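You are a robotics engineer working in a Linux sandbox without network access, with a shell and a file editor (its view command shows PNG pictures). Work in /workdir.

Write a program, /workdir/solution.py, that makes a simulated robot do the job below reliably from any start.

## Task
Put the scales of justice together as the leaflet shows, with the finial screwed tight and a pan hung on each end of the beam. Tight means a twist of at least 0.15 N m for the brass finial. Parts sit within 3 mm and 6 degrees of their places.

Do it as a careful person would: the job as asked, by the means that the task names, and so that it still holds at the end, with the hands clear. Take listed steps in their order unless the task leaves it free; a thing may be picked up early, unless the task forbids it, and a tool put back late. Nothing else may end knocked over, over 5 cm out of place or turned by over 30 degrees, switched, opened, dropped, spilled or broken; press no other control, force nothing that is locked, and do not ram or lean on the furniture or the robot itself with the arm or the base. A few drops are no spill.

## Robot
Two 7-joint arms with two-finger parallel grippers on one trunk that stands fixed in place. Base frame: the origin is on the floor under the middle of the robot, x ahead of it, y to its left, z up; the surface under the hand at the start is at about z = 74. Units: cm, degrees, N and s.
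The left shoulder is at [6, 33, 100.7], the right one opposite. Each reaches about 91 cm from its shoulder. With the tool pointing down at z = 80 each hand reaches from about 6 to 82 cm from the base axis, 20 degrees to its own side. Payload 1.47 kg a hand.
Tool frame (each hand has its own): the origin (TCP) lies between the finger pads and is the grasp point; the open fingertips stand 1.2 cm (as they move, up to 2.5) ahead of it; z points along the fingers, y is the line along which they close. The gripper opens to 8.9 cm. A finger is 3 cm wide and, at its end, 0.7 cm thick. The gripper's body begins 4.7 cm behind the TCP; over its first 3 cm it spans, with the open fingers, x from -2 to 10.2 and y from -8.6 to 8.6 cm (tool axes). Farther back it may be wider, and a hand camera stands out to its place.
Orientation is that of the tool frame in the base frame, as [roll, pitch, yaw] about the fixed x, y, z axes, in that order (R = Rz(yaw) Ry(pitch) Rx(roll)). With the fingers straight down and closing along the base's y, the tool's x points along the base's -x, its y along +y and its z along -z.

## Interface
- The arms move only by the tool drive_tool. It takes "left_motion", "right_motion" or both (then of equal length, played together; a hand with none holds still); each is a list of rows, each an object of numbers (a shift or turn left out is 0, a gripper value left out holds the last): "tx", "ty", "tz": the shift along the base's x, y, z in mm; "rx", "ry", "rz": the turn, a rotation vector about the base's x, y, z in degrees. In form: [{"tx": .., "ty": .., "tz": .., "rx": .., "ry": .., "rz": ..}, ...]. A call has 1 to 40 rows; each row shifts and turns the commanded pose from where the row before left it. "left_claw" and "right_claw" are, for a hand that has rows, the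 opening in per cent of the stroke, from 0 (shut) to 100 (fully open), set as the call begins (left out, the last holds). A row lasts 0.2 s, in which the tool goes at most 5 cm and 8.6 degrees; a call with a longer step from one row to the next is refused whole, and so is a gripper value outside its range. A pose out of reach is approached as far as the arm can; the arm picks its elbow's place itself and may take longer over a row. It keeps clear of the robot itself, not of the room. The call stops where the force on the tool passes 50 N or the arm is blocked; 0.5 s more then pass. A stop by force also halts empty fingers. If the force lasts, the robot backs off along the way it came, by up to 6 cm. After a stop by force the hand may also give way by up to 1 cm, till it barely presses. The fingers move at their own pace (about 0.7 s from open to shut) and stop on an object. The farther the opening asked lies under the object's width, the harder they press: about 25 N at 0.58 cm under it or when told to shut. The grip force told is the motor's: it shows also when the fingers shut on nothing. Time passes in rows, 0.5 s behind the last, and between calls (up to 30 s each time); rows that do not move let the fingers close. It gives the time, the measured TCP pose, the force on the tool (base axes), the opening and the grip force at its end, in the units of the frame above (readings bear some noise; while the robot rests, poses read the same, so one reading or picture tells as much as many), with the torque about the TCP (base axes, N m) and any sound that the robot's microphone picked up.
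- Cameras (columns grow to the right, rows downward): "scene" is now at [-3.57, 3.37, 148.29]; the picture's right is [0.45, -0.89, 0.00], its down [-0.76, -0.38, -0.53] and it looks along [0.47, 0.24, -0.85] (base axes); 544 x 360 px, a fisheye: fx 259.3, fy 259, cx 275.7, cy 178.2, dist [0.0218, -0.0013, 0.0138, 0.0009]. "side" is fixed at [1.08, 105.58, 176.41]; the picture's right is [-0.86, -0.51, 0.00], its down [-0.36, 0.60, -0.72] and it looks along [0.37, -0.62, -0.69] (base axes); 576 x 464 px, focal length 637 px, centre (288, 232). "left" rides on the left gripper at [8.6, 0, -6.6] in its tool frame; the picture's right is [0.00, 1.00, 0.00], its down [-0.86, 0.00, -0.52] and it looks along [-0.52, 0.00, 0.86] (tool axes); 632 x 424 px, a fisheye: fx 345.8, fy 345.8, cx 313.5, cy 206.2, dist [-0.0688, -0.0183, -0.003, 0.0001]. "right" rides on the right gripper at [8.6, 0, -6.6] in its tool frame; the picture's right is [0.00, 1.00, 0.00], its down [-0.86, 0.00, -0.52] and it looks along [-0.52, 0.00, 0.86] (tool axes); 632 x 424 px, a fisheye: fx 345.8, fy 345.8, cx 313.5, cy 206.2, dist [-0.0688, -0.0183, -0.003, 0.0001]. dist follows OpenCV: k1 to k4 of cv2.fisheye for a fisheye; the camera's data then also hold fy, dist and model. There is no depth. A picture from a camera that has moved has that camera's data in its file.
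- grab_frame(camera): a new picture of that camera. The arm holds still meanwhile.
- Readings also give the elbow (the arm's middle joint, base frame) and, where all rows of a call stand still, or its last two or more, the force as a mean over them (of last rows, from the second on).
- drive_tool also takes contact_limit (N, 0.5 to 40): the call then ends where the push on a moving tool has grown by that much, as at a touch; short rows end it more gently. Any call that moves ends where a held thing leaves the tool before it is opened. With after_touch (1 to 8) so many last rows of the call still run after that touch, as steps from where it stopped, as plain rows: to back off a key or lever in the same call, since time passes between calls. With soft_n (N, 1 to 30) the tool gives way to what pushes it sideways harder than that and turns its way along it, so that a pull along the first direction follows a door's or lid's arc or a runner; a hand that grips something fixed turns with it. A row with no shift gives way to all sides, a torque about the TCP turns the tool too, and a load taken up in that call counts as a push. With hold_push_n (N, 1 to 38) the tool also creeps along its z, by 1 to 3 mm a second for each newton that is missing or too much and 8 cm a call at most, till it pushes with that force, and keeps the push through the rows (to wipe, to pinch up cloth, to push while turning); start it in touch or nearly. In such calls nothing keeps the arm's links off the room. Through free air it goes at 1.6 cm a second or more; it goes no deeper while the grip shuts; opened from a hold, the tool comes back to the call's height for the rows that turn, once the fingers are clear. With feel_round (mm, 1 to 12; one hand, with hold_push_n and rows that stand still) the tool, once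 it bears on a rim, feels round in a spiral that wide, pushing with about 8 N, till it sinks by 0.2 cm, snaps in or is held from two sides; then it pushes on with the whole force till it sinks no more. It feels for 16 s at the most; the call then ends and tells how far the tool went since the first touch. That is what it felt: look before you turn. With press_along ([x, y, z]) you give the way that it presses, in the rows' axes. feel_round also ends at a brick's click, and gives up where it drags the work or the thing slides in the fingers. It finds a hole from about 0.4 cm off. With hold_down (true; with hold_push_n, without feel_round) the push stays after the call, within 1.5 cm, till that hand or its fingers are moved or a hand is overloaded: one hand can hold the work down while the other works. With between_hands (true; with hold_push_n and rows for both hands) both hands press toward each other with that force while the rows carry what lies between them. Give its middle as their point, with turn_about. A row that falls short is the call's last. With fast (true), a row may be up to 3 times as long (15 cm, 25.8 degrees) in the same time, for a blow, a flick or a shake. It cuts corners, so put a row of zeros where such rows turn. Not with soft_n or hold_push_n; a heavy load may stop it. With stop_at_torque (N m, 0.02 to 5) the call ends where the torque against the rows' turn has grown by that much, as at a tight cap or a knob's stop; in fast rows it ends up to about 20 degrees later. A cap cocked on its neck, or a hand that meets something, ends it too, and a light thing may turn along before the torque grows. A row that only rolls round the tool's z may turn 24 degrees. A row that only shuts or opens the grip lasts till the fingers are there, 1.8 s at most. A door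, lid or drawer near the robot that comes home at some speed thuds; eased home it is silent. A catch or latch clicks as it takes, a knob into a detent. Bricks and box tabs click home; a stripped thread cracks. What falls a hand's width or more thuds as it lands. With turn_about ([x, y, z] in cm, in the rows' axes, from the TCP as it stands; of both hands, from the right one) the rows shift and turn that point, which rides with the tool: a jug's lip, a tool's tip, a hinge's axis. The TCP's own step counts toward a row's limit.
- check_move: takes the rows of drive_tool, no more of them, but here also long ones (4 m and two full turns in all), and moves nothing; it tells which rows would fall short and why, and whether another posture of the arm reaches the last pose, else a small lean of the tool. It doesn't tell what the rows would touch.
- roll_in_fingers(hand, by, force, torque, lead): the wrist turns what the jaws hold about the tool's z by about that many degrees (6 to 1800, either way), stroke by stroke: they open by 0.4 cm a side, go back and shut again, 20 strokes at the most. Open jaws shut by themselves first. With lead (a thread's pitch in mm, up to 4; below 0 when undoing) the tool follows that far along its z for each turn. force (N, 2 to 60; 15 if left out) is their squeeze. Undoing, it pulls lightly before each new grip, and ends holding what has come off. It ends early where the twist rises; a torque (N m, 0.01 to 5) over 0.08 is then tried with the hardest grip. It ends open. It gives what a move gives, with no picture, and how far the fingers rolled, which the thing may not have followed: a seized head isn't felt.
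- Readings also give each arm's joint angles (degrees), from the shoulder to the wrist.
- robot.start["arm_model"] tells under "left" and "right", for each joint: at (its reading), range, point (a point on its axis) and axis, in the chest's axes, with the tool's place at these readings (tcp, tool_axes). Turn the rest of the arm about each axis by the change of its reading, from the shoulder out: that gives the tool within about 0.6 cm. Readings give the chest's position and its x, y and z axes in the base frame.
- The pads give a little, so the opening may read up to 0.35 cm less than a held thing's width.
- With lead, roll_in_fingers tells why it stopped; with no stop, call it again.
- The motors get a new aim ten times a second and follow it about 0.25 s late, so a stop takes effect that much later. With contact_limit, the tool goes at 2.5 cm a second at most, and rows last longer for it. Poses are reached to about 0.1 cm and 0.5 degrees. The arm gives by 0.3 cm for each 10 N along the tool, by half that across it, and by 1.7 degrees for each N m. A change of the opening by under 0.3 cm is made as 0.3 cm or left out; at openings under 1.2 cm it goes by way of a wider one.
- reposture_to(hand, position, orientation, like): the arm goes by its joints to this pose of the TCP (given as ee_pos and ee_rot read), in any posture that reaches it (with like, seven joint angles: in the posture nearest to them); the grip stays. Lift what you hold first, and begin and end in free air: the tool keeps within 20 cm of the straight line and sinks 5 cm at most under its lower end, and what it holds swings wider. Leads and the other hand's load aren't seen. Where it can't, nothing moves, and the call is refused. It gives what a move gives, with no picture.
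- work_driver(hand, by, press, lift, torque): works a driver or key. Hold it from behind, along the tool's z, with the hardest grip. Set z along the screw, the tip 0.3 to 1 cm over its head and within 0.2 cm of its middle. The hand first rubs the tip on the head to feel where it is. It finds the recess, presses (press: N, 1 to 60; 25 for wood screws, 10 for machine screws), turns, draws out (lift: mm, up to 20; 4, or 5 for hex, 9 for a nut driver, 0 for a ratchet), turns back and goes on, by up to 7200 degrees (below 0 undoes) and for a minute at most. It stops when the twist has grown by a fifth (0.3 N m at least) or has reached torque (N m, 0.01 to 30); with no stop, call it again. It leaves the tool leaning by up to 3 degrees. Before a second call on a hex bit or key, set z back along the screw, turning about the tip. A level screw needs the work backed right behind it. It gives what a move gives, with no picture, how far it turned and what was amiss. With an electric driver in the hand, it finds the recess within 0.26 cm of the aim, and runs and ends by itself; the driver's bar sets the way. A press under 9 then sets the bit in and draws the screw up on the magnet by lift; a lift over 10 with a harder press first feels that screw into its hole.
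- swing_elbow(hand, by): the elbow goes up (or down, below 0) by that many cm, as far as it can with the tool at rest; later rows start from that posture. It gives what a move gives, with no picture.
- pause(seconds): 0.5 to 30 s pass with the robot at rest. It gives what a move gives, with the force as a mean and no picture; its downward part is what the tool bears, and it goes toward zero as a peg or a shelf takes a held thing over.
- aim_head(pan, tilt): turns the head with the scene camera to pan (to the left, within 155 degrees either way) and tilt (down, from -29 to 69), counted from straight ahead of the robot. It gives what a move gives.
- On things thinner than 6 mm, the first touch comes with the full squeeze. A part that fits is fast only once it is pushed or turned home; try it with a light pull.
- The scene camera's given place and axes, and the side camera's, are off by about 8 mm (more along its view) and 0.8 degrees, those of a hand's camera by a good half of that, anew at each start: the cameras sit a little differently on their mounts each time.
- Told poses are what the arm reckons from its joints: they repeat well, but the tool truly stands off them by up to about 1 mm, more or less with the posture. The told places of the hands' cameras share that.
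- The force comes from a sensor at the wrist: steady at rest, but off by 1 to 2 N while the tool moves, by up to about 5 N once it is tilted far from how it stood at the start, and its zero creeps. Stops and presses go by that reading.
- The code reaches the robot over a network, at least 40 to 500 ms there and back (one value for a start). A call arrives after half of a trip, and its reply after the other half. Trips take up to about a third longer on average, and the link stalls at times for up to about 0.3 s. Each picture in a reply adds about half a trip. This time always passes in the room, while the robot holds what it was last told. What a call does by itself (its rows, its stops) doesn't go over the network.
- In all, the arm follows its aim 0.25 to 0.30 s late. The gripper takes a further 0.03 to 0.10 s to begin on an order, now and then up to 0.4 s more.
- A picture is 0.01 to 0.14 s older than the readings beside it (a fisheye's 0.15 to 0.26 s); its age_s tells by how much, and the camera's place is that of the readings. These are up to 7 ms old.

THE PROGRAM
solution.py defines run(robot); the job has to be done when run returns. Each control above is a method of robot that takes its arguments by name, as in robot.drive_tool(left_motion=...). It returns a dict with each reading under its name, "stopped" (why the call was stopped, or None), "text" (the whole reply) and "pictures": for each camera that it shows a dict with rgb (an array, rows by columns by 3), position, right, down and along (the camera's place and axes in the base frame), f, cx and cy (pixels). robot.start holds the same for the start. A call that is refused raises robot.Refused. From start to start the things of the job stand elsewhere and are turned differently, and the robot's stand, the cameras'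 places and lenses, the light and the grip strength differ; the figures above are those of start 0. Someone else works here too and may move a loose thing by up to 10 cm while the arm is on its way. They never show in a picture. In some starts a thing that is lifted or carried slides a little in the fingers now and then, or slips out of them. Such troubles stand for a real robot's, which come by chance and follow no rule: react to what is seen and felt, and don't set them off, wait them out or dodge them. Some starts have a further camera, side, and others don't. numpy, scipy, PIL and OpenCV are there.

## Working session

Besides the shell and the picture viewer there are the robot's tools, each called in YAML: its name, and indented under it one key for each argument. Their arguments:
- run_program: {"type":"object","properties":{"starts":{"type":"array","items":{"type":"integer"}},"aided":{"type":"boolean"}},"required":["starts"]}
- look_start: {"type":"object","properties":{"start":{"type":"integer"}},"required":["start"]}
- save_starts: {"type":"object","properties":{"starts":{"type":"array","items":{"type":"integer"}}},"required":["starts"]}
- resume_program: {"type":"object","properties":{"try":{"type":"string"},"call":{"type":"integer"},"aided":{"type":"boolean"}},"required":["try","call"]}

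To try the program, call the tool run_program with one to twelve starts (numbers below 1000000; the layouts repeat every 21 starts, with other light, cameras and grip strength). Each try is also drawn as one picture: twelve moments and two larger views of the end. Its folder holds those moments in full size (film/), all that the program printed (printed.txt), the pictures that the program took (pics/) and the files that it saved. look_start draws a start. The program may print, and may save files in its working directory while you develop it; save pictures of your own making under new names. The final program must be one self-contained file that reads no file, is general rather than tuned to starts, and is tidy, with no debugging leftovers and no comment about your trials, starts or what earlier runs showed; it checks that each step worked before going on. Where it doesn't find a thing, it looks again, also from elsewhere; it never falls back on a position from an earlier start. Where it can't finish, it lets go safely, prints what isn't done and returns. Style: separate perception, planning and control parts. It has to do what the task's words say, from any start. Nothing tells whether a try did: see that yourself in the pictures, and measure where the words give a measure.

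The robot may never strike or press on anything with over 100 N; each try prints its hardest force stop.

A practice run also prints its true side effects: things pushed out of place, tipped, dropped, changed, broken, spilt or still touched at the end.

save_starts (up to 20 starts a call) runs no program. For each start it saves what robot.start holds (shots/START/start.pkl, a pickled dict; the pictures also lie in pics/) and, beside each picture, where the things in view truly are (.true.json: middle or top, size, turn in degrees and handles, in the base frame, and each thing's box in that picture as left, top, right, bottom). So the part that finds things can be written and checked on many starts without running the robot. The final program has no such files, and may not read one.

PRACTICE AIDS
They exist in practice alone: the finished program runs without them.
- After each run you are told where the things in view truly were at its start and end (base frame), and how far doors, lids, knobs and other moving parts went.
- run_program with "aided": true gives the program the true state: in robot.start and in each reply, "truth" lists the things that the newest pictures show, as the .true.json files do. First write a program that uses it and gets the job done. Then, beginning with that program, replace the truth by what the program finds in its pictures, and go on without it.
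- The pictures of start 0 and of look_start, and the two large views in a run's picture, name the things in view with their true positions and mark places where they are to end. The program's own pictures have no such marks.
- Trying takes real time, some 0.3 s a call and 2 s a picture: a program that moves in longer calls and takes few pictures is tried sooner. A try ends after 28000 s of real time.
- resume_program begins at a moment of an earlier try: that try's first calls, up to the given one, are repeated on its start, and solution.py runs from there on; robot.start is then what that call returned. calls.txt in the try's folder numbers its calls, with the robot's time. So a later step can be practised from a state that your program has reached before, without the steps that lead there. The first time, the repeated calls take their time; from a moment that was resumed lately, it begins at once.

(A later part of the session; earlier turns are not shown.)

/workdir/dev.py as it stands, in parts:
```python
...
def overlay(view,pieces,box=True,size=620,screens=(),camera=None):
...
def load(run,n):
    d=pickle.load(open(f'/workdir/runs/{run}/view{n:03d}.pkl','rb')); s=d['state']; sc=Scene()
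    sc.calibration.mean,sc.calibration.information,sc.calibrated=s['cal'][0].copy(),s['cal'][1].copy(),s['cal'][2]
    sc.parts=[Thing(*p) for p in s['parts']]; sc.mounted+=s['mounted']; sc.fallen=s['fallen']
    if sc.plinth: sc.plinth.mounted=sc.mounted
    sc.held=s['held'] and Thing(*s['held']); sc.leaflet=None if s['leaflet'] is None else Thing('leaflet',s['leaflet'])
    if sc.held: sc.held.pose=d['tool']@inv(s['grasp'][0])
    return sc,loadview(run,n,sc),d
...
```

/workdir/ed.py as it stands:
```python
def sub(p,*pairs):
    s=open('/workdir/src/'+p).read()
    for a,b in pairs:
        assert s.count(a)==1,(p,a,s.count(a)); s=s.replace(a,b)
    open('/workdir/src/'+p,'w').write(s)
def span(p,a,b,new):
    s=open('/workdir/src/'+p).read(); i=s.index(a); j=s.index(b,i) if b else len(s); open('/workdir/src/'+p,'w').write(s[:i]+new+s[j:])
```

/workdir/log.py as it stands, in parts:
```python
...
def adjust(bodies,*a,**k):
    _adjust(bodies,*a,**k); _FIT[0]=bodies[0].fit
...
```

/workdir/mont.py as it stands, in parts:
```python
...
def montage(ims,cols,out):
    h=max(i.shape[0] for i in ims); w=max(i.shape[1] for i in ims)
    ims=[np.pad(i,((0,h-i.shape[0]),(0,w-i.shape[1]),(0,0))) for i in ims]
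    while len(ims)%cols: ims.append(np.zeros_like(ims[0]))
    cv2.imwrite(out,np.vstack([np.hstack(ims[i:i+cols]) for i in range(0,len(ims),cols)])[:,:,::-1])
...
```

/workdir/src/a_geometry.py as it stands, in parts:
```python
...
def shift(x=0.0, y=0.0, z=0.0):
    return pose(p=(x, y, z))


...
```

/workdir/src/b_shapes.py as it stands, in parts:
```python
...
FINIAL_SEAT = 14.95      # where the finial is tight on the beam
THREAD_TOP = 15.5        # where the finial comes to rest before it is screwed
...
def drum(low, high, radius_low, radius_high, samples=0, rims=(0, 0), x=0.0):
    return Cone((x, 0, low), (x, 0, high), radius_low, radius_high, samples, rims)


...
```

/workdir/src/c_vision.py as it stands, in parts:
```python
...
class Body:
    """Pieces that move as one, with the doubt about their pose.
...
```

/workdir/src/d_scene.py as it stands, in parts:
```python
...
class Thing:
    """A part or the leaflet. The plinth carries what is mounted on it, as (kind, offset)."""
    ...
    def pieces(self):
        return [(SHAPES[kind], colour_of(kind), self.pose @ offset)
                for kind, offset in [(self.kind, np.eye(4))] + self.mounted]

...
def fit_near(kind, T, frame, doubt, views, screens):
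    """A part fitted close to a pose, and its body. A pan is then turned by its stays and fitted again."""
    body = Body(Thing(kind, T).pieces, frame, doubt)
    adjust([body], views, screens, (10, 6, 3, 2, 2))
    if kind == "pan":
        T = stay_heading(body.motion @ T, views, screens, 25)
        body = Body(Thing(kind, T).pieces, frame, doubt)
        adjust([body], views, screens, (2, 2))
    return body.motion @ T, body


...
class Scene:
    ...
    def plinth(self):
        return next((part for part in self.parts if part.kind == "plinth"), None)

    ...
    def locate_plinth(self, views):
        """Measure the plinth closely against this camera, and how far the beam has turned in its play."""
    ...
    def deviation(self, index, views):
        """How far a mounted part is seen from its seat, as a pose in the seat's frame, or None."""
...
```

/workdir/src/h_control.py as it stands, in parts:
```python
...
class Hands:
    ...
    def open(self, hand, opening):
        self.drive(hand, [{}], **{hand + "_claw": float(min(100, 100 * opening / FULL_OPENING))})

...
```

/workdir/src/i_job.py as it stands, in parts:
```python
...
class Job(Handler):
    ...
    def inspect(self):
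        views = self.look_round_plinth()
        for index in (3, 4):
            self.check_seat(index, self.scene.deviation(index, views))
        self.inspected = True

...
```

```bash
cd /workdir && cat src/c_vision.py; grep -n "view.*call 11[0-9]\|view.*call 12[0-9]" runs/024_start33/out.txt
```

```text
# ---------------------------------------------------------------------------
# Perception: pictures and their cameras
# ---------------------------------------------------------------------------

NOMINAL_TABLE = 74.0
COARSE = 2               # masks and silhouettes use every second pixel


class Calibration:
    """What is known of both hand cameras' mounts and of the table's height."""

    def __init__(self):
        self.mean = np.r_[np.zeros(12), NOMINAL_TABLE]
        self.information = np.diag(np.r_[[0.6] * 3, [0.008] * 3, [0.6] * 3, [0.008] * 3, 0.05] ** -2.0)

    @staticmethod
    def slot(hand):
        return slice(6 * HANDS.index(hand), 6 * HANDS.index(hand) + 6)

    @property
    def table(self):
        return self.mean[12]


class View:
    """A hand camera's picture with its lens, its place and maps of its colours."""

    def __init__(self, hand, picture, calibration, tool, opening):
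        self.hand, self.calibration, self.tool = hand, calibration, tool
        self.fingers = hand_shape(opening, 0.12), tool
        self.rgb = np.asarray(picture["rgb"])[..., :3]
        self.size = np.array(self.rgb.shape[1::-1])
        self.focal = np.array([picture["f"], picture.get("fy", picture["f"])])
        self.centre = np.array([picture["cx"], picture["cy"]])
        self.bend = np.asarray(picture["dist"])
        u, _, vt = np.linalg.svd(np.column_stack([picture[k] for k in ("right", "down", "along")]))
        self.told = pose(u @ vt, picture["position"])
        self.smooth = cv2.GaussianBlur(self.rgb.astype(np.float32), (0, 0), 0.6)
        self.maps = self._colour_maps()
        self.grid = np.stack(np.meshgrid(*(np.arange(0, n, COARSE) for n in self.size)), -1)

    @property
    def pose(self):
        return self.told @ twist(self.calibration.mean[Calibration.slot(self.hand)])

    def _bent(self, angle):
        return angle * np.polyval(np.r_[self.bend[::-1], 1], angle * angle)

    def image(self, points):
        """Pixels of points given in the camera's frame."""
        radius = np.hypot(points[..., 0], points[..., 1]) + 1e-12
        angle = np.arctan2(radius, points[..., 2])
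        bent = self._bent(np.minimum(angle, 1.35)) + np.maximum(angle - 1.35, 0)
        return self.centre + self.focal * points[..., :2] * (bent / radius)[..., None]

    def project(self, points):
        return self.image(apply(inv(self.pose), points))

    def rays(self, pixels):
        flat = (np.asarray(pixels, float) - self.centre) / self.focal
        bent = np.linalg.norm(flat, axis=-1, keepdims=True) + 1e-12
        angles = np.linspace(0, 1.35, 200)
        angle = np.interp(bent, self._bent(angles), angles)
        return np.concatenate([flat / bent * np.sin(angle), np.cos(angle)], -1) @ self.pose[:3, :3].T

    def cast(self, pixels, height):
        """Where the rays through these pixels meet a level plane."""
        eye, ray = self.pose[:3, 3], self.rays(pixels)
        return eye + ray * ((height - eye[2]) / np.minimum(ray[..., 2], -1e-3))[..., None]

    def shows(self, pixels, margin=0):
        inside = ((pixels >= margin) & (pixels <= self.size - 1 - margin)).all(-1)
        return inside & (np.linalg.norm((pixels - self.centre) / self.focal, axis=-1) < 0.93)

    def sample(self, layer, pixels):
        grid = pixels.astype(np.float32).reshape(len(pixels), -1, 2)
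        values = cv2.remap(layer, grid[..., 0], grid[..., 1], cv2.INTER_LINEAR, borderMode=cv2.BORDER_REPLICATE)
        return values.reshape(pixels.shape[:-1] + layer.shape[2:])

    def behind(self, shape, T):
        """A coarse mask of the rays that meet a large shape."""
        eye = self.pose[:3, 3]
        far = eye + 200 * self.rays(self.grid).reshape(-1, 3)
        return shape.hides(apply(inv(T), eye), apply(inv(T), far)).reshape(self.grid.shape[:2])

    def outlines(self, shape, T):
        """The outlines of a small shape's solids, in coarse pixels."""
        pixels = (self.project(apply(T, shape.corners)) / COARSE).astype(np.float32)
        return [cv2.convexHull(part)[:, 0] for part in np.split(pixels, shape.splits)]

    def silhouette(self, shape, T):
        return paint(self.outlines(shape, T), np.zeros(2), self.grid.shape[1::-1])

    def _colour_maps(self):
        """Maps from 0 to 1 for each material, judged against the table's own tint."""
        soft = cv2.GaussianBlur(self.rgb.astype(np.float32), (0, 0), 0.9)
        red, green, blue = np.moveaxis(np.log(soft + 8), -1, 0)
        yellowness, redness, light = green - blue, red - green, soft.mean(-1)
        spots = np.stack(np.meshgrid(np.arange(30, 85, 1.5), np.arange(-35, 68, 1.5), NOMINAL_TABLE), -1).reshape(-1, 3)
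        pixels = self.project(spots)
        pixels = pixels[self.shows(pixels)].astype(int)
        if len(pixels) < 50:
            pixels = np.argwhere(light[::8, ::8] >= np.median(light))[:, ::-1] * 8
        tints = np.array([layer[pixels[:, 1], pixels[:, 0]] for layer in (yellowness, redness, light)]).T
        tints = tints[tints[:, 2] >= 0.5 * np.percentile(tints[:, 2], 75)]
        warmth = tints[:, 0] + tints[:, 1]
        tint = np.median(tints[warmth < np.percentile(warmth, 15) + 0.07], axis=0)
        yellowness, redness, light = yellowness - tint[0], redness - tint[1], light / tint[2]
        warmth = yellowness + redness

        def above(layer, level, width):
            return np.clip((layer - level) / width + 0.5, 0, 1).astype(np.float32)

        lit = above(light, 0.15, 0.1)
        brass = above(warmth, 0.45, 0.3) * above(yellowness, 0.05, 0.1) * above(redness, 0.08, 0.1) * lit
        marble = above(yellowness - redness, 0.085, 0.05) * above(yellowness, 0.06, 0.05) * (1 - brass) * lit
        table = (above(-warmth, -0.12, 0.08) * above(-yellowness, -0.06, 0.05) * above(yellowness, -0.15, 0.05)
                 * above(light, 0.35, 0.1))
        glare = np.maximum(above(light, 1.45, 0.2), above(soft.min(-1), 235, 15)) * above(warmth, 0.14, 0.08)
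        return {"brass": brass, "marble": marble, "table": table, "glare": glare}


def paint(outlines, origin, size):
    canvas = np.zeros(tuple(size[::-1]), np.uint8)
    for outline in outlines:
        cv2.fillConvexPoly(canvas, np.round((outline - origin) * 16).astype(np.int32), 1, shift=4)
    return canvas > 0


def grown(mask, radius):
    kernel = cv2.getStructuringElement(cv2.MORPH_ELLIPSE, (2 * radius + 1,) * 2)
    return cv2.dilate(mask.astype(np.uint8), kernel) > 0


# ---------------------------------------------------------------------------
# Perception: fitting shapes to the edges in pictures
# ---------------------------------------------------------------------------

ARM_SLACK = np.r_[[0.04] * 3, [0.001] * 3]       # how far a told hand pose may be off
EDGE_NOISE = 1.0                                 # px, allowing for neighbours that err alike


class Body:
    """Pieces that move as one, with the doubt about their pose.

    The doubt is a shift (cm) and a turn (rad) in the axes of a frame."""

    def __init__(self, pieces, frame, doubt, grounded=False):
        self.start, self.frame, self.doubt, self.grounded = list(pieces), frame, np.asarray(doubt, float), grounded
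        self.motion = np.eye(4)
        self.support = self.edges = 0

    @property
    def pieces(self):
        return [(shape, colour, self.motion @ T) for shape, colour, T in self.start]

    @property
    def fit(self):
        """The share of the visible outline that lies on edges."""
        return self.support / (self.edges + 10)


class Trace:
    """A piece's visible outline in a view, with the picture sampled across it."""

    def __init__(self, view, camera, piece, screens, reach):
        shape, self.colour, T = piece
        eye = apply(inv(T), camera[:3, 3])
        points, tangents = shape.contour(eye)
        to_camera = inv(camera) @ T
        keep = view.shows(view.image(apply(to_camera, points)), 4) & ~shape.hides(eye, points)
        for other, place in screens:
            keep[keep] = ~other.hides(apply(inv(place), camera[:3, 3]), apply(inv(place) @ T, points[keep]))
        points, tangents = points[keep], tangents[keep]
        across = unit(np.cross(tangents, points - eye))
        behind = [shape.hides(eye, eye + 4 * (points + side * 0.07 * across - eye)) for side in (1, -1)]
        self.inward = behind[0].astype(int) - behind[1]
        self.world, self.local = apply(T, points), apply(to_camera, points)
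        self.pixels = view.image(self.local)
        rates = np.stack([view.image(self.local + 0.01 * axis) - self.pixels for axis in np.eye(3)], -1) / 0.01
        along = unit(np.einsum("nij,nj->ni", rates, tangents @ to_camera[:3, :3].T))
        self.normals = along[:, ::-1] * (1, -1)
        self.gradient = np.einsum("ni,nij->nj", self.normals, rates)
        self.inward = self.inward * np.sign((self.gradient * (across @ to_camera[:3, :3].T)).sum(1))
        self.steps = np.arange(-reach - 1, reach + 1.1, 0.5)
        self.strength = self._strength(view, along) if len(points) else np.zeros((0, len(self.steps)))

    def _strength(self, view, along):
        steps = np.r_[self.steps[0] - 0.5, self.steps, self.steps[-1] + 0.5]
        grid = (self.pixels[:, None, None] + steps[:, None, None] * self.normals[:, None, None]
                + np.array([-1, 0, 1])[:, None] * along[:, None, None])
        colours = view.sample(view.smooth, grid).mean(2)
        change = colours[:, 2:] - colours[:, :-2]
        light = change.mean(2, keepdims=True)
        strength = np.sqrt(light[..., 0] ** 2 + 3 * ((change - light) ** 2).sum(2))
        material = np.pad(view.sample(view.maps[self.colour], grid[:, :, 1]), ((0, 0), (3, 3)), mode="edge")
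        entering = (material[:, 8:] - material[:, :-8]) * self.inward[:, None]
        self.belief = np.where(self.inward[:, None] != 0, np.clip(0.4 + entering, 0.15, 1.0), 0.6)
        return strength

    def best_shift(self, reach):
        """The shift in the picture that lays most of the outline on edges."""
        span = np.arange(-reach, reach + 0.1, 0.5 if reach < 10 else 1.0)
        shifts = np.stack(np.meshgrid(span, span), -1).reshape(-1, 2)
        shifts = shifts[np.linalg.norm(shifts, axis=1) <= reach]
        index = np.round((self.normals @ shifts.T - self.steps[0]) * 2).astype(int)
        return shifts, np.take_along_axis(np.sqrt(self.strength) * self.belief, index, 1).sum(0)

    def offsets(self, shift_px, width):
        """Each sample's distance to its edge in px, and a weight for it."""
        s = self.strength
        peak = (s[:, 1:-1] >= s[:, 2:]) & (s[:, 1:-1] > s[:, :-2]) & (s[:, 1:-1] > 4)
        near = np.exp(-0.5 * ((self.steps[1:-1] - (self.normals @ shift_px)[:, None]) / width) ** 2)
        merit = peak * np.sqrt(s[:, 1:-1]) * self.belief[:, 1:-1] * near
        rows, best = np.arange(len(s)), merit.argmax(1) + 1
        before, top, after = s[rows, best - 1], s[rows, best], s[rows, best + 1]
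        offset = self.steps[best] + 0.25 * (before - after) / np.minimum(before - 2 * top + after, -1e-6)
        return offset, (merit.max(1) > 0.05) * np.minimum(1, top / 20)


def adjust(bodies, views, screens=(), reaches=(8, 5, 3, 2, 2, 2), learn=False):
    """Move the bodies so that their outlines lie on the edges in the views.

    Screens are other (shape, pose) pairs that may hide them. With learn, the
    cameras' mounts and the table's height are improved as well."""
    calibration = views[0].calibration
    first_body = 13 + 6 * len(views)
    prior = np.diag(np.r_[np.zeros(13), np.concatenate([ARM_SLACK] * len(views) + [b.doubt for b in bodies]) ** -2.0])
    prior[:13, :13] = calibration.information if learn else np.eye(13) * 1e12
    state = np.zeros(len(prior))
    for reach in reaches:
        normal, pull = prior.copy(), -prior @ state
        for body in bodies:
            body.support = body.edges = 0
        for v, view in enumerate(views):
            mount, own = Calibration.slot(view.hand), slice(13 + 6 * v, 19 + 6 * v)
            camera = view.pose @ twist(state[mount] + state[own])
            for b, body in enumerate(bodies):
                traces = []
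                for i, piece in enumerate(body.pieces):
                    others = [(s, T) for o in bodies for j, (s, _, T) in enumerate(o.pieces) if (o, j) != (body, i)]
                    traces.append(Trace(view, camera, piece, others + list(screens) + [view.fingers], reach))
                traces = [t for t in traces if len(t.pixels) > 5]
                jump = np.zeros(2)
                if reach > 2 and traces:
                    votes = [t.best_shift(reach) for t in traces]
                    jump = votes[0][0][np.argmax(sum(merit for _, merit in votes))]
                for trace in traces:
                    offset, weight = trace.offsets(jump, 1.5 + 0.1 * reach)
                    body.edges += len(offset)
                    body.support += np.sum((weight > 0) & (np.abs(offset) < 1.0))
                    weight = weight / (1 + ((offset - trace.normals @ jump) / (0.25 * reach)) ** 2) / EDGE_NOISE ** 2
                    rates = np.zeros((len(offset), len(state)))
                    rates[:, mount] = rates[:, own] = -np.c_[trace.gradient, np.cross(trace.local, trace.gradient)]
                    gradient = trace.gradient @ camera[:3, :3].T
                    frame = body.frame @ shift(*state[first_body + 6 * b:][:3])
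                    framed = gradient @ frame[:3, :3]
                    rates[:, first_body + 6 * b:][:, :6] = np.c_[framed, np.cross(apply(inv(frame), trace.world), framed)]
                    rates[:, 12] = gradient[:, 2] * body.grounded
                    normal += rates.T @ (rates * weight[:, None])
                    pull += rates.T @ (weight * offset)
        state += np.linalg.solve(normal, pull)
        for b, body in enumerate(bodies):
            moved = body.frame @ twist(state[first_body + 6 * b:][:6]) @ inv(body.frame)
            body.motion = shift(z=state[12] * body.grounded) @ moved
    if learn:
        calibration.mean += state[:13]
        calibration.information = np.linalg.inv(np.linalg.inv(normal)[:13, :13])


160:  view 23 call 113
168:  view 24 call 117
171:  view 25 call 120
174:  view 26 call 123
```

```bash
cd /workdir && cat > t.py <<'E'
exec(open('dev.py').read())
run='024_start33'; ims=[]
for n in (23,24,25,26):
    sc,v,d=load(run,n)
    ims.append(overlay(v,sc.plinth.pieces[2:],size=600))
    fin=sc.plinth.pieces[3]
    ims.append(overlay(v,[fin],size=400,screens=[(s,T) for s,_,T in sc.plinth.pieces[:3]]))
    print(n,sc.mounted[2][1][:3,3],[ (t['name'],t['centre']) for t in d['truth'] if 'fini' in t['name']])
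import inspect; print(inspect.signature(montage))
montage(ims,'v/a.png',4)
E
python3 t.py; cat mont.py
```

```text
23 [ 0.    0.   14.95] [('brass finial', [67.3, 26.1, 90.9])]
24 [ 0.    0.   14.95] [('brass finial', [67.3, 26.1, 90.9])]
25 [ 0.    0.   14.95] [('brass finial', [67.3, 26.1, 90.9])]
26 [ 0.    0.   14.95] [('brass finial', [67.3, 26.1, 90.9])]
(ims, cols, out)
import sys,pickle,cv2,numpy as np
def montage(ims,cols,out):
    h=max(i.shape[0] for i in ims); w=max(i.shape[1] for i in ims)
    ims=[np.pad(i,((0,h-i.shape[0]),(0,w-i.shape[1]),(0,0))) for i in ims]
    while len(ims)%cols: ims.append(np.zeros_like(ims[0]))
    cv2.imwrite(out,np.vstack([np.hstack(ims[i:i+cols]) for i in range(0,len(ims),cols)])[:,:,::-1])
def zoom(im,k,box=None):
    if box: im=im[max(0,box[1]):box[3],max(0,box[0]):box[2]]
    return cv2.resize(im,None,fx=k,fy=k,interpolation=cv2.INTER_CUBIC)Traceback (most recent call last):
  File "/workdir/t.py", line 10, in <module>
    montage(ims,'v/a.png',4)
    ~~~~~~~^^^^^^^^^^^^^^^^^
  File "/workdir/mont.py", line 5, in montage
    while len(ims)%cols: ims.append(np.zeros_like(ims[0]))
          ~~~~~~~~^~~~~
TypeError: unsupported operand type(s) for %: 'int' and 'str'
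```

```bash
cd /workdir && sed -i "s/montage(ims,'v\/a.png',4)/montage(ims,4,'v\/a.png')/; s/size=600/size=450/; s/size=400/size=450/" t.py && python3 t.py
```

```text
23 [ 0.    0.   14.95] [('brass finial', [67.3, 26.1, 90.9])]
24 [ 0.    0.   14.95] [('brass finial', [67.3, 26.1, 90.9])]
25 [ 0.    0.   14.95] [('brass finial', [67.3, 26.1, 90.9])]
26 [ 0.    0.   14.95] [('brass finial', [67.3, 26.1, 90.9])]
(ims, cols, out)
```

View /workdir/v/a.png

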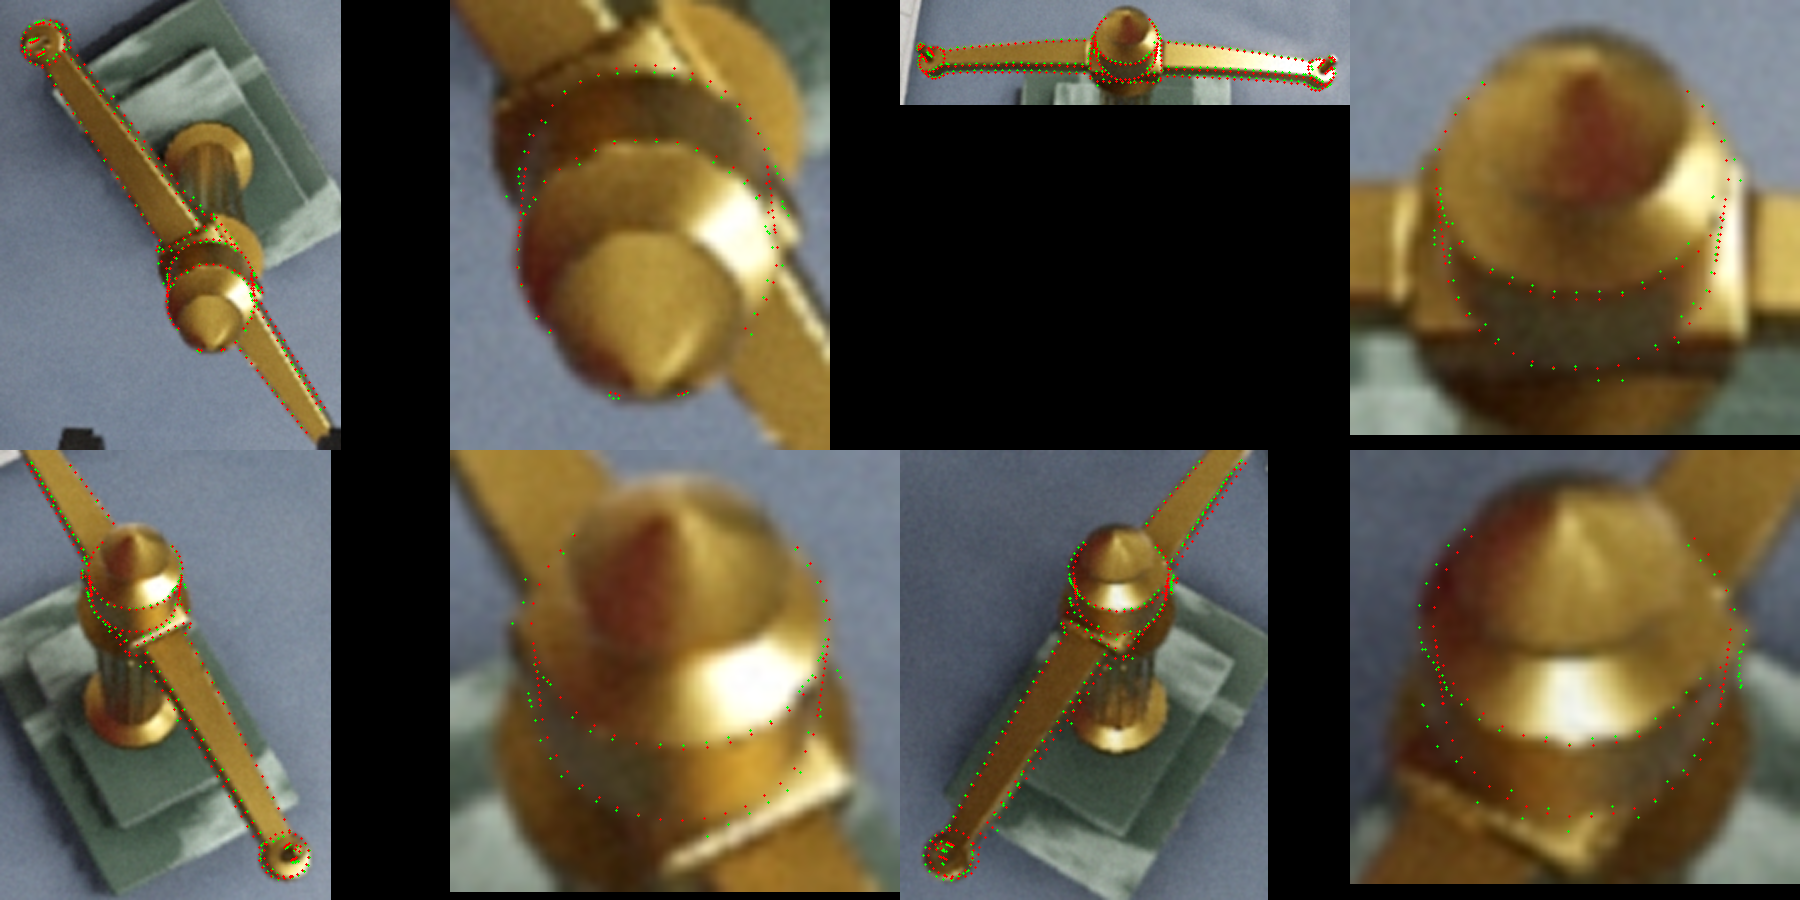

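```bash
cd /workdir && cat src/b_shapes.py
```

```text
# ---------------------------------------------------------------------------
# Shapes of the parts (each has its origin in the middle of its underside)
# ---------------------------------------------------------------------------

STEP_TOP = 3.0           # upper step of the plinth
ROD_TOP = 14.85          # shoulder between the flat rod and its threaded stud
FINIAL_SEAT = 14.95      # where the finial is tight on the beam
THREAD_TOP = 15.5        # where the finial comes to rest before it is screwed
STUD_TOP = 16.4
COLUMN_HEIGHT = 11.0
BEAM_HEIGHT = 0.95
PIN_SPAN = 8.5           # from the middle of the beam to a pin
PIN_TOP = 2.5
BOSS_BOTTOM, BOSS_TOP = 7.5, 8.6
FINIAL_DRUM = 1.7
FINIAL_RADIUS = 1.225
FINIAL_HEIGHT = 3.84


def circle(count):
    angle = np.arange(count) * 2 * np.pi / max(count, 1)
    return np.c_[np.cos(angle), np.sin(angle), np.zeros(count)]


def segment(a, b, count):
    """Sample points on a straight edge and its direction at each."""
    a, b = np.array(a, float), np.array(b, float)
    steps = (np.arange(count)[:, None] + 1) / (count + 1)
    return a + steps * (b - a), np.tile(unit(b - a), (count, 1))


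def joined(edges):
    return np.vstack([points for points, _ in edges]), np.vstack([directions for _, directions in edges])


def rectangle(length, width):
    return np.array([(-1, -1), (1, -1), (1, 1), (-1, 1)]) * (length / 2, width / 2)


class Prism:
    """A convex prism along a frame's z; samples are per long, short and upright edge."""

    def __init__(self, outline, low, high, samples=(0, 0, 0), frame=np.eye(4)):
        outline = np.array(outline, float)
        following = np.roll(outline, -1, axis=0)
        side = unit(following - outline)
        normals = np.c_[side[:, 1], -side[:, 0], np.zeros(len(side))]
        self.normals = np.vstack([normals, Z, -Z]) @ frame[:3, :3].T
        self.offsets = np.r_[(normals[:, :2] * outline).sum(1), high, -low] + self.normals @ frame[:3, 3]
        self.corners = apply(frame, [(*p, z) for z in (low, high) for p in outline])
        edges = []
        for i, (a, b) in enumerate(zip(outline, following)):
            edges += [segment((*a, z), (*b, z), samples[i % 2]) for z in (low, high)]
            edges.append(segment((*a, low), (*a, high), samples[2]))
        points, directions = joined(edges)
        self.edges = apply(frame, points), directions @ frame[:3, :3].T

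    def contour(self, eye):
        return self.edges


class Cone:
    """A cone frustum; samples are per side line, rims per end circle."""

    def __init__(self, a, b, radius_a, radius_b, samples=0, rims=(0, 0)):
        self.a, self.b = np.array(a, float), np.array(b, float)
        self.radii, self.samples = (radius_a, radius_b), samples
        w = unit(self.b - self.a)
        u = unit(np.cross(w, X if abs(w[0]) < 0.9 else Y))
        self.axes = np.array([u, np.cross(w, u), w])
        self.slope = (radius_b - radius_a) / np.linalg.norm(self.b - self.a)
        spokes = circle(16) @ self.axes
        normals = unit(spokes - self.slope * w)
        self.normals = np.vstack([normals, w, -w])
        self.offsets = np.r_[(normals * (self.a + 0.98 * radius_a * spokes)).sum(1), w @ self.b, -w @ self.a]
        self.corners = np.vstack([self.a + radius_a * spokes, self.b + radius_b * spokes])
        rings = [circle(count) @ self.axes for count in rims]
        self.rims = (np.vstack([self.a + radius_a * rings[0], self.b + radius_b * rings[1]]),
                     np.cross(w, np.vstack(rings)))

    def contour(self, eye):
        x, y, h = self.axes @ (eye - self.a)
        cosine = (self.radii[0] + self.slope * h) / (np.hypot(x, y) + 1e-9)
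        edges = [self.rims]
        if abs(cosine) < 0.95:
            for angle in np.arctan2(y, x) + np.array([1, -1]) * np.arccos(cosine):
                spoke = np.cos(angle) * self.axes[0] + np.sin(angle) * self.axes[1]
                edges.append(segment(self.a + self.radii[0] * spoke, self.b + self.radii[1] * spoke, self.samples))
        return joined(edges)


def drum(low, high, radius_low, radius_high, samples=0, rims=(0, 0), x=0.0):
    return Cone((x, 0, low), (x, 0, high), radius_low, radius_high, samples, rims)


def round_hole(radius, z, count):
    return radius * circle(count) + z * Z, np.cross(Z, circle(count))


def slot_hole(length, width, z):
    corners = rectangle(length, width)
    return joined([segment((*corners[i], z), (*corners[(i + 1) % 4], z), (8, 4)[i % 2]) for i in range(4)])


def surface(solid, spacing):
    """Points spread over the sides and both ends of a solid."""
    def spread(a, b):
        return np.linspace(a, b, 2 + int(np.linalg.norm(b - a, axis=-1).max() / spacing))

    rings = [spread(ring, np.roll(ring, -1, axis=0)) for ring in solid.corners.reshape(2, -1, 3)]
    count = min(len(ring) for ring in rings)
    low, high = (np.linspace(ring[0], ring[-1], count).reshape(-1, 3) for ring in rings)
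    sheets = [spread(low, high)] + [spread(ring, ring * 0 + ring.mean(0)) for ring in (low, high)]
    return np.vstack([sheet.reshape(-1, 3) for sheet in sheets])


class Shape:
    """A union of convex solids, with the outlines of the holes in them."""

    def __init__(self, solids, holes=(), spacing=None):
        self.solids, self.holes = solids, list(holes)
        self.corners = np.vstack([solid.corners for solid in solids])
        self.splits = np.cumsum([len(solid.corners) for solid in solids])[:-1]
        self.middle = (self.corners.min(0) + self.corners.max(0)) / 2
        if spacing:
            points = np.vstack([self.corners] + [surface(solid, spacing) for solid in solids])
            self.cloud = points[np.unique(np.round(points / spacing), axis=0, return_index=True)[1]]

    def contour(self, eye):
        return joined([solid.contour(eye) for solid in self.solids] + self.holes)

    def hides(self, eye, points):
        """Which points the shape covers, seen from the eye."""
        hidden = np.zeros(len(points), bool)
        for solid in self.solids:
            rate = (points - eye) @ solid.normals.T
            rate[np.abs(rate) < 1e-9] = 1e-9
            crossing = (solid.offsets - 0.01 - solid.normals @ eye) / rate
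            enter = np.where(rate < 0, crossing, 0).max(1)
            leave = np.where(rate > 0, crossing, 1).min(1)
            hidden |= enter < np.minimum(leave, 1)
        return hidden


def beam_half(side):
    x = side * PIN_SPAN
    arm = side * np.array([(1.45, -0.65), (8.3, -0.38), (8.3, 0.38), (1.45, 0.65)])
    return [Prism(arm, 0.04, BEAM_HEIGHT - 0.04, (20, 0, 0)),
            drum(0.04, BEAM_HEIGHT - 0.04, 0.61, 0.61, 2, (20, 20), x),
            drum(BEAM_HEIGHT - 0.04, 2.1, 0.2, 0.2, 5, x=x),
            drum(2.1, PIN_TOP, 0.2, 0.08, 1, (0, 4), x)]


LEAFLET_WIDTH, LEAFLET_DEPTH, LEAFLET_HEIGHT = 42.2, 15.0, 26.5

SHAPES = {
    "plinth": Shape([Prism(rectangle(13.57, 8.93), 0, 1.95, (36, 24, 4)),
                     Prism(rectangle(8.94, 5.94), 1.95, STEP_TOP - 0.03, (24, 16, 1)),
                     Prism(rectangle(1.0, 0.49), STEP_TOP - 0.03, ROD_TOP, (4, 2, 36)),
                     drum(ROD_TOP, STUD_TOP, 0.225, 0.225, 6, (0, 10))], spacing=0.7),
    "column": Shape([drum(0, 0.53, 1.97, 1.97, 1, (48, 48)),
                     drum(0.53, 1.2, 1.97, 1.27, 2),
                     drum(1.2, 8.9, 1.275, 1.275, 24),
                     drum(8.9, 9.5, 1.15, 1.15, 1),
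                     drum(9.5, 10.43, 1.15, 1.645, 2),
                     drum(10.43, COLUMN_HEIGHT, 1.645, 1.645, 2, (48, 48))],
                    [round_hole(0.57, COLUMN_HEIGHT, 20), round_hole(0.57, 0, 20)], spacing=0.6),
    "beam": Shape([Prism(rectangle(2.92, 1.95), 0.02, BEAM_HEIGHT - 0.02, (10, 7, 2))] + beam_half(1) + beam_half(-1),
                  [slot_hole(1.02, 0.52, BEAM_HEIGHT - 0.02), slot_hole(1.02, 0.52, 0.02)], spacing=0.45),
    "finial": Shape([drum(0, FINIAL_DRUM, FINIAL_RADIUS, FINIAL_RADIUS, 10, (40, 40)),
                     drum(FINIAL_DRUM, 2.05, FINIAL_RADIUS, 0.55, 2),
                     drum(2.05, 2.74, 0.55, 0.9, 3),
                     drum(2.74, 3.4, 0.9, 0.51, 3),
                     drum(3.4, FINIAL_HEIGHT, 0.51, 0.05, 2)],
                    [round_hole(0.26, 0, 10)], spacing=0.5),
    "pan": Shape([drum(0, 0.84, 2.4, 3.4, 0, (0, 80)),
                  drum(BOSS_BOTTOM, BOSS_TOP, 1.09, 1.09, 4, (36, 36))]
                 + [Cone((0, side * 3.23, 0.84), (0, side * 1.09, 7.9), 0.118, 0.118, 20) for side in (1, -1)],
                 [round_hole(0.29, BOSS_TOP, 14)], spacing=0.5),
    # The leaflet leans on a stand behind its lower edge, which lies along y.
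    "leaflet": Shape([Prism([(0, 0), (LEAFLET_DEPTH + 4, 0), (LEAFLET_DEPTH + 0.5, LEAFLET_HEIGHT),
                             (LEAFLET_DEPTH, LEAFLET_HEIGHT)], -LEAFLET_WIDTH / 2, LEAFLET_WIDTH / 2,
                            frame=turn(X, 90))], spacing=2.5),
}
ROUND = ("column", "finial")


def symmetries(kind):
    """The turns about its own axis that leave a part as it is."""
    return turn(Z, np.arange(0, 360, 15 if kind in ROUND else 180))


def resting(kind, attitude):
    """The pose of a part that lies in this attitude on the plane z = 0, its middle over the origin."""
    shape = SHAPES[kind]
    return shift(*-apply(attitude, shape.middle)[:2], -apply(attitude, shape.corners)[:, 2].min()) @ attitude


# How each part can rest on the table, with the headings that look different.
RESTS = {
    "plinth": [(np.eye(4), range(0, 180, 10))],
    "column": [(np.eye(4), [0]), (turn(Y, 91.8), range(0, 360, 12)), (turn(Y, 180), [0])],
    "beam": [(np.eye(4), range(0, 180, 5)), (turn(X, 90), range(0, 360, 6)), (turn(X, 121), range(0, 360, 6))],
    "finial": [(turn(Y, 90), range(0, 360, 15)), (np.eye(4), [0])],
    "pan": [(np.eye(4), range(0, 180, 10))]
    + [(turn(Y, 106.6) @ turn(Z, roll), range(0, 360, 15)) for roll in (0, 45, 90, 135)],
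}

FINGER_HALF_WIDTH = 1.55
FULL_OPENING = 8.9
CAMERA_BOX = ((3.0, 10.5), (-2.3, 2.3), (-11.5, -5.2))


def fingertip(opening):
    """How far the fingertips stand ahead of the TCP; they swing on links."""
    return -2.97 + np.sqrt(5.47 ** 2 - (opening - 1.9) ** 2 / 4)


def hand_boxes(opening):
    """The hand in its tool frame as x, y and z spans; the first four boxes are the fingers' ends."""
    tip, gap = fingertip(opening), opening / 2
    wide = (-FINGER_HALF_WIDTH, FINGER_HALF_WIDTH)
    fingers = [(wide, (gap, gap + 0.65), (tip - 3.9, tip)),
               ((-0.85, 0.85), (gap + 0.6, gap + 1.35), (tip - 3.9, tip - 0.6)),
               (wide, (gap, gap + 2.2), (-4.7, tip - 3.8)),
               ((-0.8, 0.8), (gap + 2, 5.6 + 0.36 * opening), (-8.0, tip - 4.8))]
    body = [((-3.0, 3.3), (-5.3, 5.3), (-8.0, -4.7)),
            ((-3.8, 3.8), (-5.3, 5.3), (-16.0, -8.0)),
            ((-5.9, -3.0), (-1.9, 1.9), (-12.2, -7.7)),
            ((-4.5, 4.5), (-4.5, 4.5), (-26.0, -16.0))]
    return np.sort([(x, side * np.array(y), z) for x, y, z in fingers for side in (1, -1)] + body)


def hand_shape(opening, margin):
    return Shape([Prism([(x0, y0), (x1, y0), (x1, y1), (x0, y1)], z0, z1)
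                  for (x0, x1), (y0, y1), (z0, z1) in hand_boxes(opening) + (-margin, margin)])
```

```bash
cd /workdir && python3 - <<'E'
from ed import *
sub('b_shapes.py',("drum(2.74, 3.4, 0.9, 0.51, 3),","drum(2.74, 3.4, 0.9, 0.51, 3, (30, 0)),"))
sub('d_scene.py',('''    body = Body(Thing(kind, T).pieces, frame, doubt)
    adjust([body], views, screens, (10, 6, 3, 2, 2))
    if kind == "pan":''','''    bodies = [Body(Thing(kind, T).pieces, frame, doubt) for _ in range(3)]
    for body, reaches in zip(bodies, ((10, 6, 3, 2, 2), (5, 3, 2, 2), (2, 2, 2))):
        adjust([body], views, screens, reaches)
    body = max(bodies, key=lambda body: body.support)
    if kind == "pan":'''))
E
python3 t.py
cat > t2.py <<'E'
exec(open('dev.py').read())
import os
out=[]
FIT=[0]; _fn=fit_near
def fit_near(*a):
    r=_fn(*a); FIT[0]=r[1].fit; return r
for run in sorted(os.listdir('runs')):
    if run[:3] not in('023','024'): continue
    L=open(f'runs/{run}/out.txt').read().split('\n'); last=None; seen=set()
    for l in L:
        if l.startswith('  view'): last=int(l.split()[1])
        if l.startswith('  deviation') and ' finial ' in l and last not in seen:
            seen.add(last); sc,v,d=load(run,last)
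            if not sc.locate_plinth([v]): continue
            tz=[t['centre'][2] for t in d['truth'] if 'fini' in t['name']]
            res=[]
            for z in (FINIAL_SEAT,THREAD_TOP):
                sc.mounted[2]='finial',shift(z=z); D=sc.deviation(2,[v]); res.append('None      %.2f'%FIT[0] if D is None else '%.2f %.2f %.2f'%(D[2,3]+z-FINIAL_SEAT,np.linalg.norm(D[:2,3]),FIT[0]))
            print(run,last,'true %.1f'%(tz[0]-90.87) if tz else '',res,'| old',l[26:60],l[-4:],flush=True)
E
python3 t2.py
```

```text
23 [ 0.    0.   14.95] [('brass finial', [67.3, 26.1, 90.9])]
24 [ 0.    0.   14.95] [('brass finial', [67.3, 26.1, 90.9])]
25 [ 0.    0.   14.95] [('brass finial', [67.3, 26.1, 90.9])]
26 [ 0.    0.   14.95] [('brass finial', [67.3, 26.1, 90.9])]
(ims, cols, out)
023_start21 31 true 0.5 ['0.44 0.03 0.78', '0.46 0.02 0.80'] | old [ 0.01  0.01 -0.06] yaw -0.0 lean  0.73
023_start21 33 true 0.0 ['-0.03 0.01 0.76', '-0.01 0.01 0.75'] | old [0.01 0.   0.01] yaw 0.0 lean 0.2  0.73
023_start22 40 true 0.5 ['0.36 0.01 0.70', '0.38 0.01 0.71'] | old [ 0.   -0.   -0.15] yaw -0.0 lean  0.71
023_start22 42 true 0.0 ['-0.10 0.02 0.61', '-0.08 0.02 0.63'] | old [ 0.03 -0.01 -0.1 ] yaw 0.0 lean 0 0.63
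023_start25 24 true 0.5 ['0.44 0.02 0.76', '0.49 0.00 0.74'] | old [ 0.   -0.01 -0.03] yaw -0.0 lean  0.68
023_start25 26 true 0.0 ['-0.05 0.02 0.75', '-0.01 0.01 0.77'] | old [ 0. -0.  0.] yaw -0.0 lean 0.0 fi 0.71
023_start29 21 true 0.5 ['0.42 0.01 0.78', '0.43 0.01 0.78'] | old [ 0.01 -0.01 -0.12] yaw 0.0 lean 0 0.77
023_start29 23 true 0.0 ['-0.04 0.02 0.77', '-0.02 0.02 0.75'] | old [ 0.01 -0.02 -0.03] yaw 0.0 lean 0 0.76
023_start30 31 true 0.5 ['0.46 0.03 0.86', '0.49 0.02 0.87'] | old [-0.01  0.   -0.03] yaw 0.0 lean 0 0.86
023_start30 33 true 0.0 ['-0.07 0.01 0.70', '-0.04 0.01 0.70'] | old [-0.02  0.   -0.05] yaw 0.0 lean 0 0.70
023_start36 88 true 0.5 ['0.53 0.01 0.66', '0.55 0.00 0.67'] | old [ 0.   -0.    0.01] yaw 0.0 lean 0 0.65
023_start36 90 true 0.0 ['-0.01 0.01 0.83', '0.02 0.01 0.83'] | old [-0.    0.01  0.03] yaw -0.0 lean  0.78
024_start31 32 true 0.5 ['0.49 0.02 0.68', '0.51 0.01 0.66'] | old [-0.  0. -0.] yaw -0.0 lean 0.2 fi 0.66
024_start31 34 true 0.0 ['-0.02 0.02 0.72', '0.00 0.02 0.71'] | old [0.01 0.01 0.04] yaw 0.0 lean 0.0  0.73
024_start33 21 true 0.5 ['0.52 0.02 0.78', '0.54 0.02 0.78'] | old [-0.01  0.01  0.  ] yaw 0.0 lean 0 0.76
024_start33 23 true 0.0 ['-0.02 0.03 0.68', '0.16 0.02 0.49'] | old False fit 0.36 0.36
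024_start33 26 true 0.0 ['0.01 0.01 0.58', '0.12 0.02 0.54'] | old [ 0.04 -0.14 -0.45] yaw 0.0 lean 0 0.61
024_start33 28 true 0.1 ['0.23 0.03 0.88', '0.26 0.02 0.88'] | old [-0.01  0.02 -0.31] yaw 0.0 lean 0 0.84
024_start33 31 true 0.1 ['0.18 0.01 0.62', '0.26 0.01 0.62'] | old [ 0.02  0.02 -0.37] yaw 0.0 lean 0 0.59
024_start33 33 true 0.0 ['-0.05 0.03 0.77', '-0.01 0.03 0.76'] | old [-0.01  0.03 -0.01] yaw -0.0 lean  0.73
024_start35 38 true 0.5 ['0.43 0.01 0.75', '0.45 0.01 0.76'] | old [ 0.01 -0.01 -0.1 ] yaw 0.0 lean 0 0.76
024_start35 40 true 0.0 ['0.02 0.01 0.75', '0.05 0.01 0.75'] | old [0.   0.01 0.02] yaw -0.0 lean 0.0 0.76
024_start37 21 true 0.5 ['0.36 0.02 0.70', '0.40 0.02 0.71'] | old [-0.    0.   -0.13] yaw -0.0 lean  0.64
024_start37 23 true 0.0 ['0.02 0.02 0.80', '0.04 0.02 0.80'] | old [ 0.01 -0.02  0.02] yaw 0.0 lean 0 0.83
024_start38 43 true 0.5 ['0.36 0.02 0.72', '0.39 0.02 0.73'] | old [ 0.01 -0.   -0.16] yaw -0.0 lean  0.73
024_start38 45 true 0.0 ['-0.08 0.01 0.64', '-0.06 0.01 0.69'] | old [ 0.    0.   -0.06] yaw -0.0 lean  0.65
024_start39 51 true 0.5 ['0.44 0.03 0.73', '0.54 0.02 0.72'] | old [-0.17  0.11 -0.86] yaw 0.0 lean 0 0.45
024_start39 54 true 0.5 ['0.45 0.03 0.74', '0.48 0.02 0.74'] | old [-0.02  0.02 -0.06] yaw 0.0 lean 0 0.78
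024_start39 56 true 0.0 ['-0.00 0.02 0.81', '0.02 0.02 0.81'] | old [0.01 0.   0.03] yaw -0.0 lean 0.2 0.76
024_start40 24 true 0.5 ['0.39 0.02 0.76', '0.41 0.02 0.78'] | old [ 0.01 -0.01 -0.14] yaw 0.0 lean 0 0.79
024_start40 26 true 0.0 ['-0.08 0.00 0.74', '-0.06 0.01 0.76'] | old [-0.01 -0.01 -0.06] yaw 0.0 lean 0 0.75
024_start41 55 true 0.5 ['0.46 0.03 0.81', '0.49 0.03 0.81'] | old [-0.02  0.01 -0.05] yaw 0.0 lean 0 0.82
024_start41 57 true 0.0 ['-0.04 0.03 0.71', '-0.02 0.03 0.71'] | old [-0.02  0.02 -0.02] yaw 0.0 lean 0 0.70
024_start42 31 true 0.5 ['0.42 0.01 0.75', '0.46 0.01 0.78'] | old [ 0.01 -0.01 -0.07] yaw -0.0 lean  0.76
024_start42 33 true 0.0 ['-0.10 0.02 0.79', '-0.05 0.02 0.76'] | old [ 0.01 -0.01 -0.08] yaw -0.0 lean  0.67
024_start43 24 true 0.5 ['0.47 0.02 0.74', '0.50 0.01 0.71'] | old [ 0.    0.01 -0.01] yaw 0.0 lean 0 0.73
024_start43 26 true 0.0 ['-0.06 0.03 0.70', '-0.03 0.02 0.66'] | old [ 0.01  0.01 -0.01] yaw 0.0 lean 0 0.62
024_start44 29 true 0.5 ['0.42 0.04 0.69', '0.45 0.03 0.71'] | old [ 0.02 -0.01 -0.1 ] yaw 0.0 lean 0 0.72
024_start44 31 true 0.0 ['-0.08 0.03 0.67', '-0.06 0.04 0.72'] | old [ 0.02 -0.03 -0.04] yaw -0.0 lean  0.72
024_start45 24 true 0.5 ['0.47 0.02 0.74', '0.49 0.02 0.73'] | old [-0.01 -0.   -0.03] yaw -0.0 lean  0.68
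024_start45 26 true 0.0 ['-0.02 0.01 0.81', '-0.01 0.01 0.81'] | old [-0.01  0.   -0.02] yaw -0.0 lean  0.79
```

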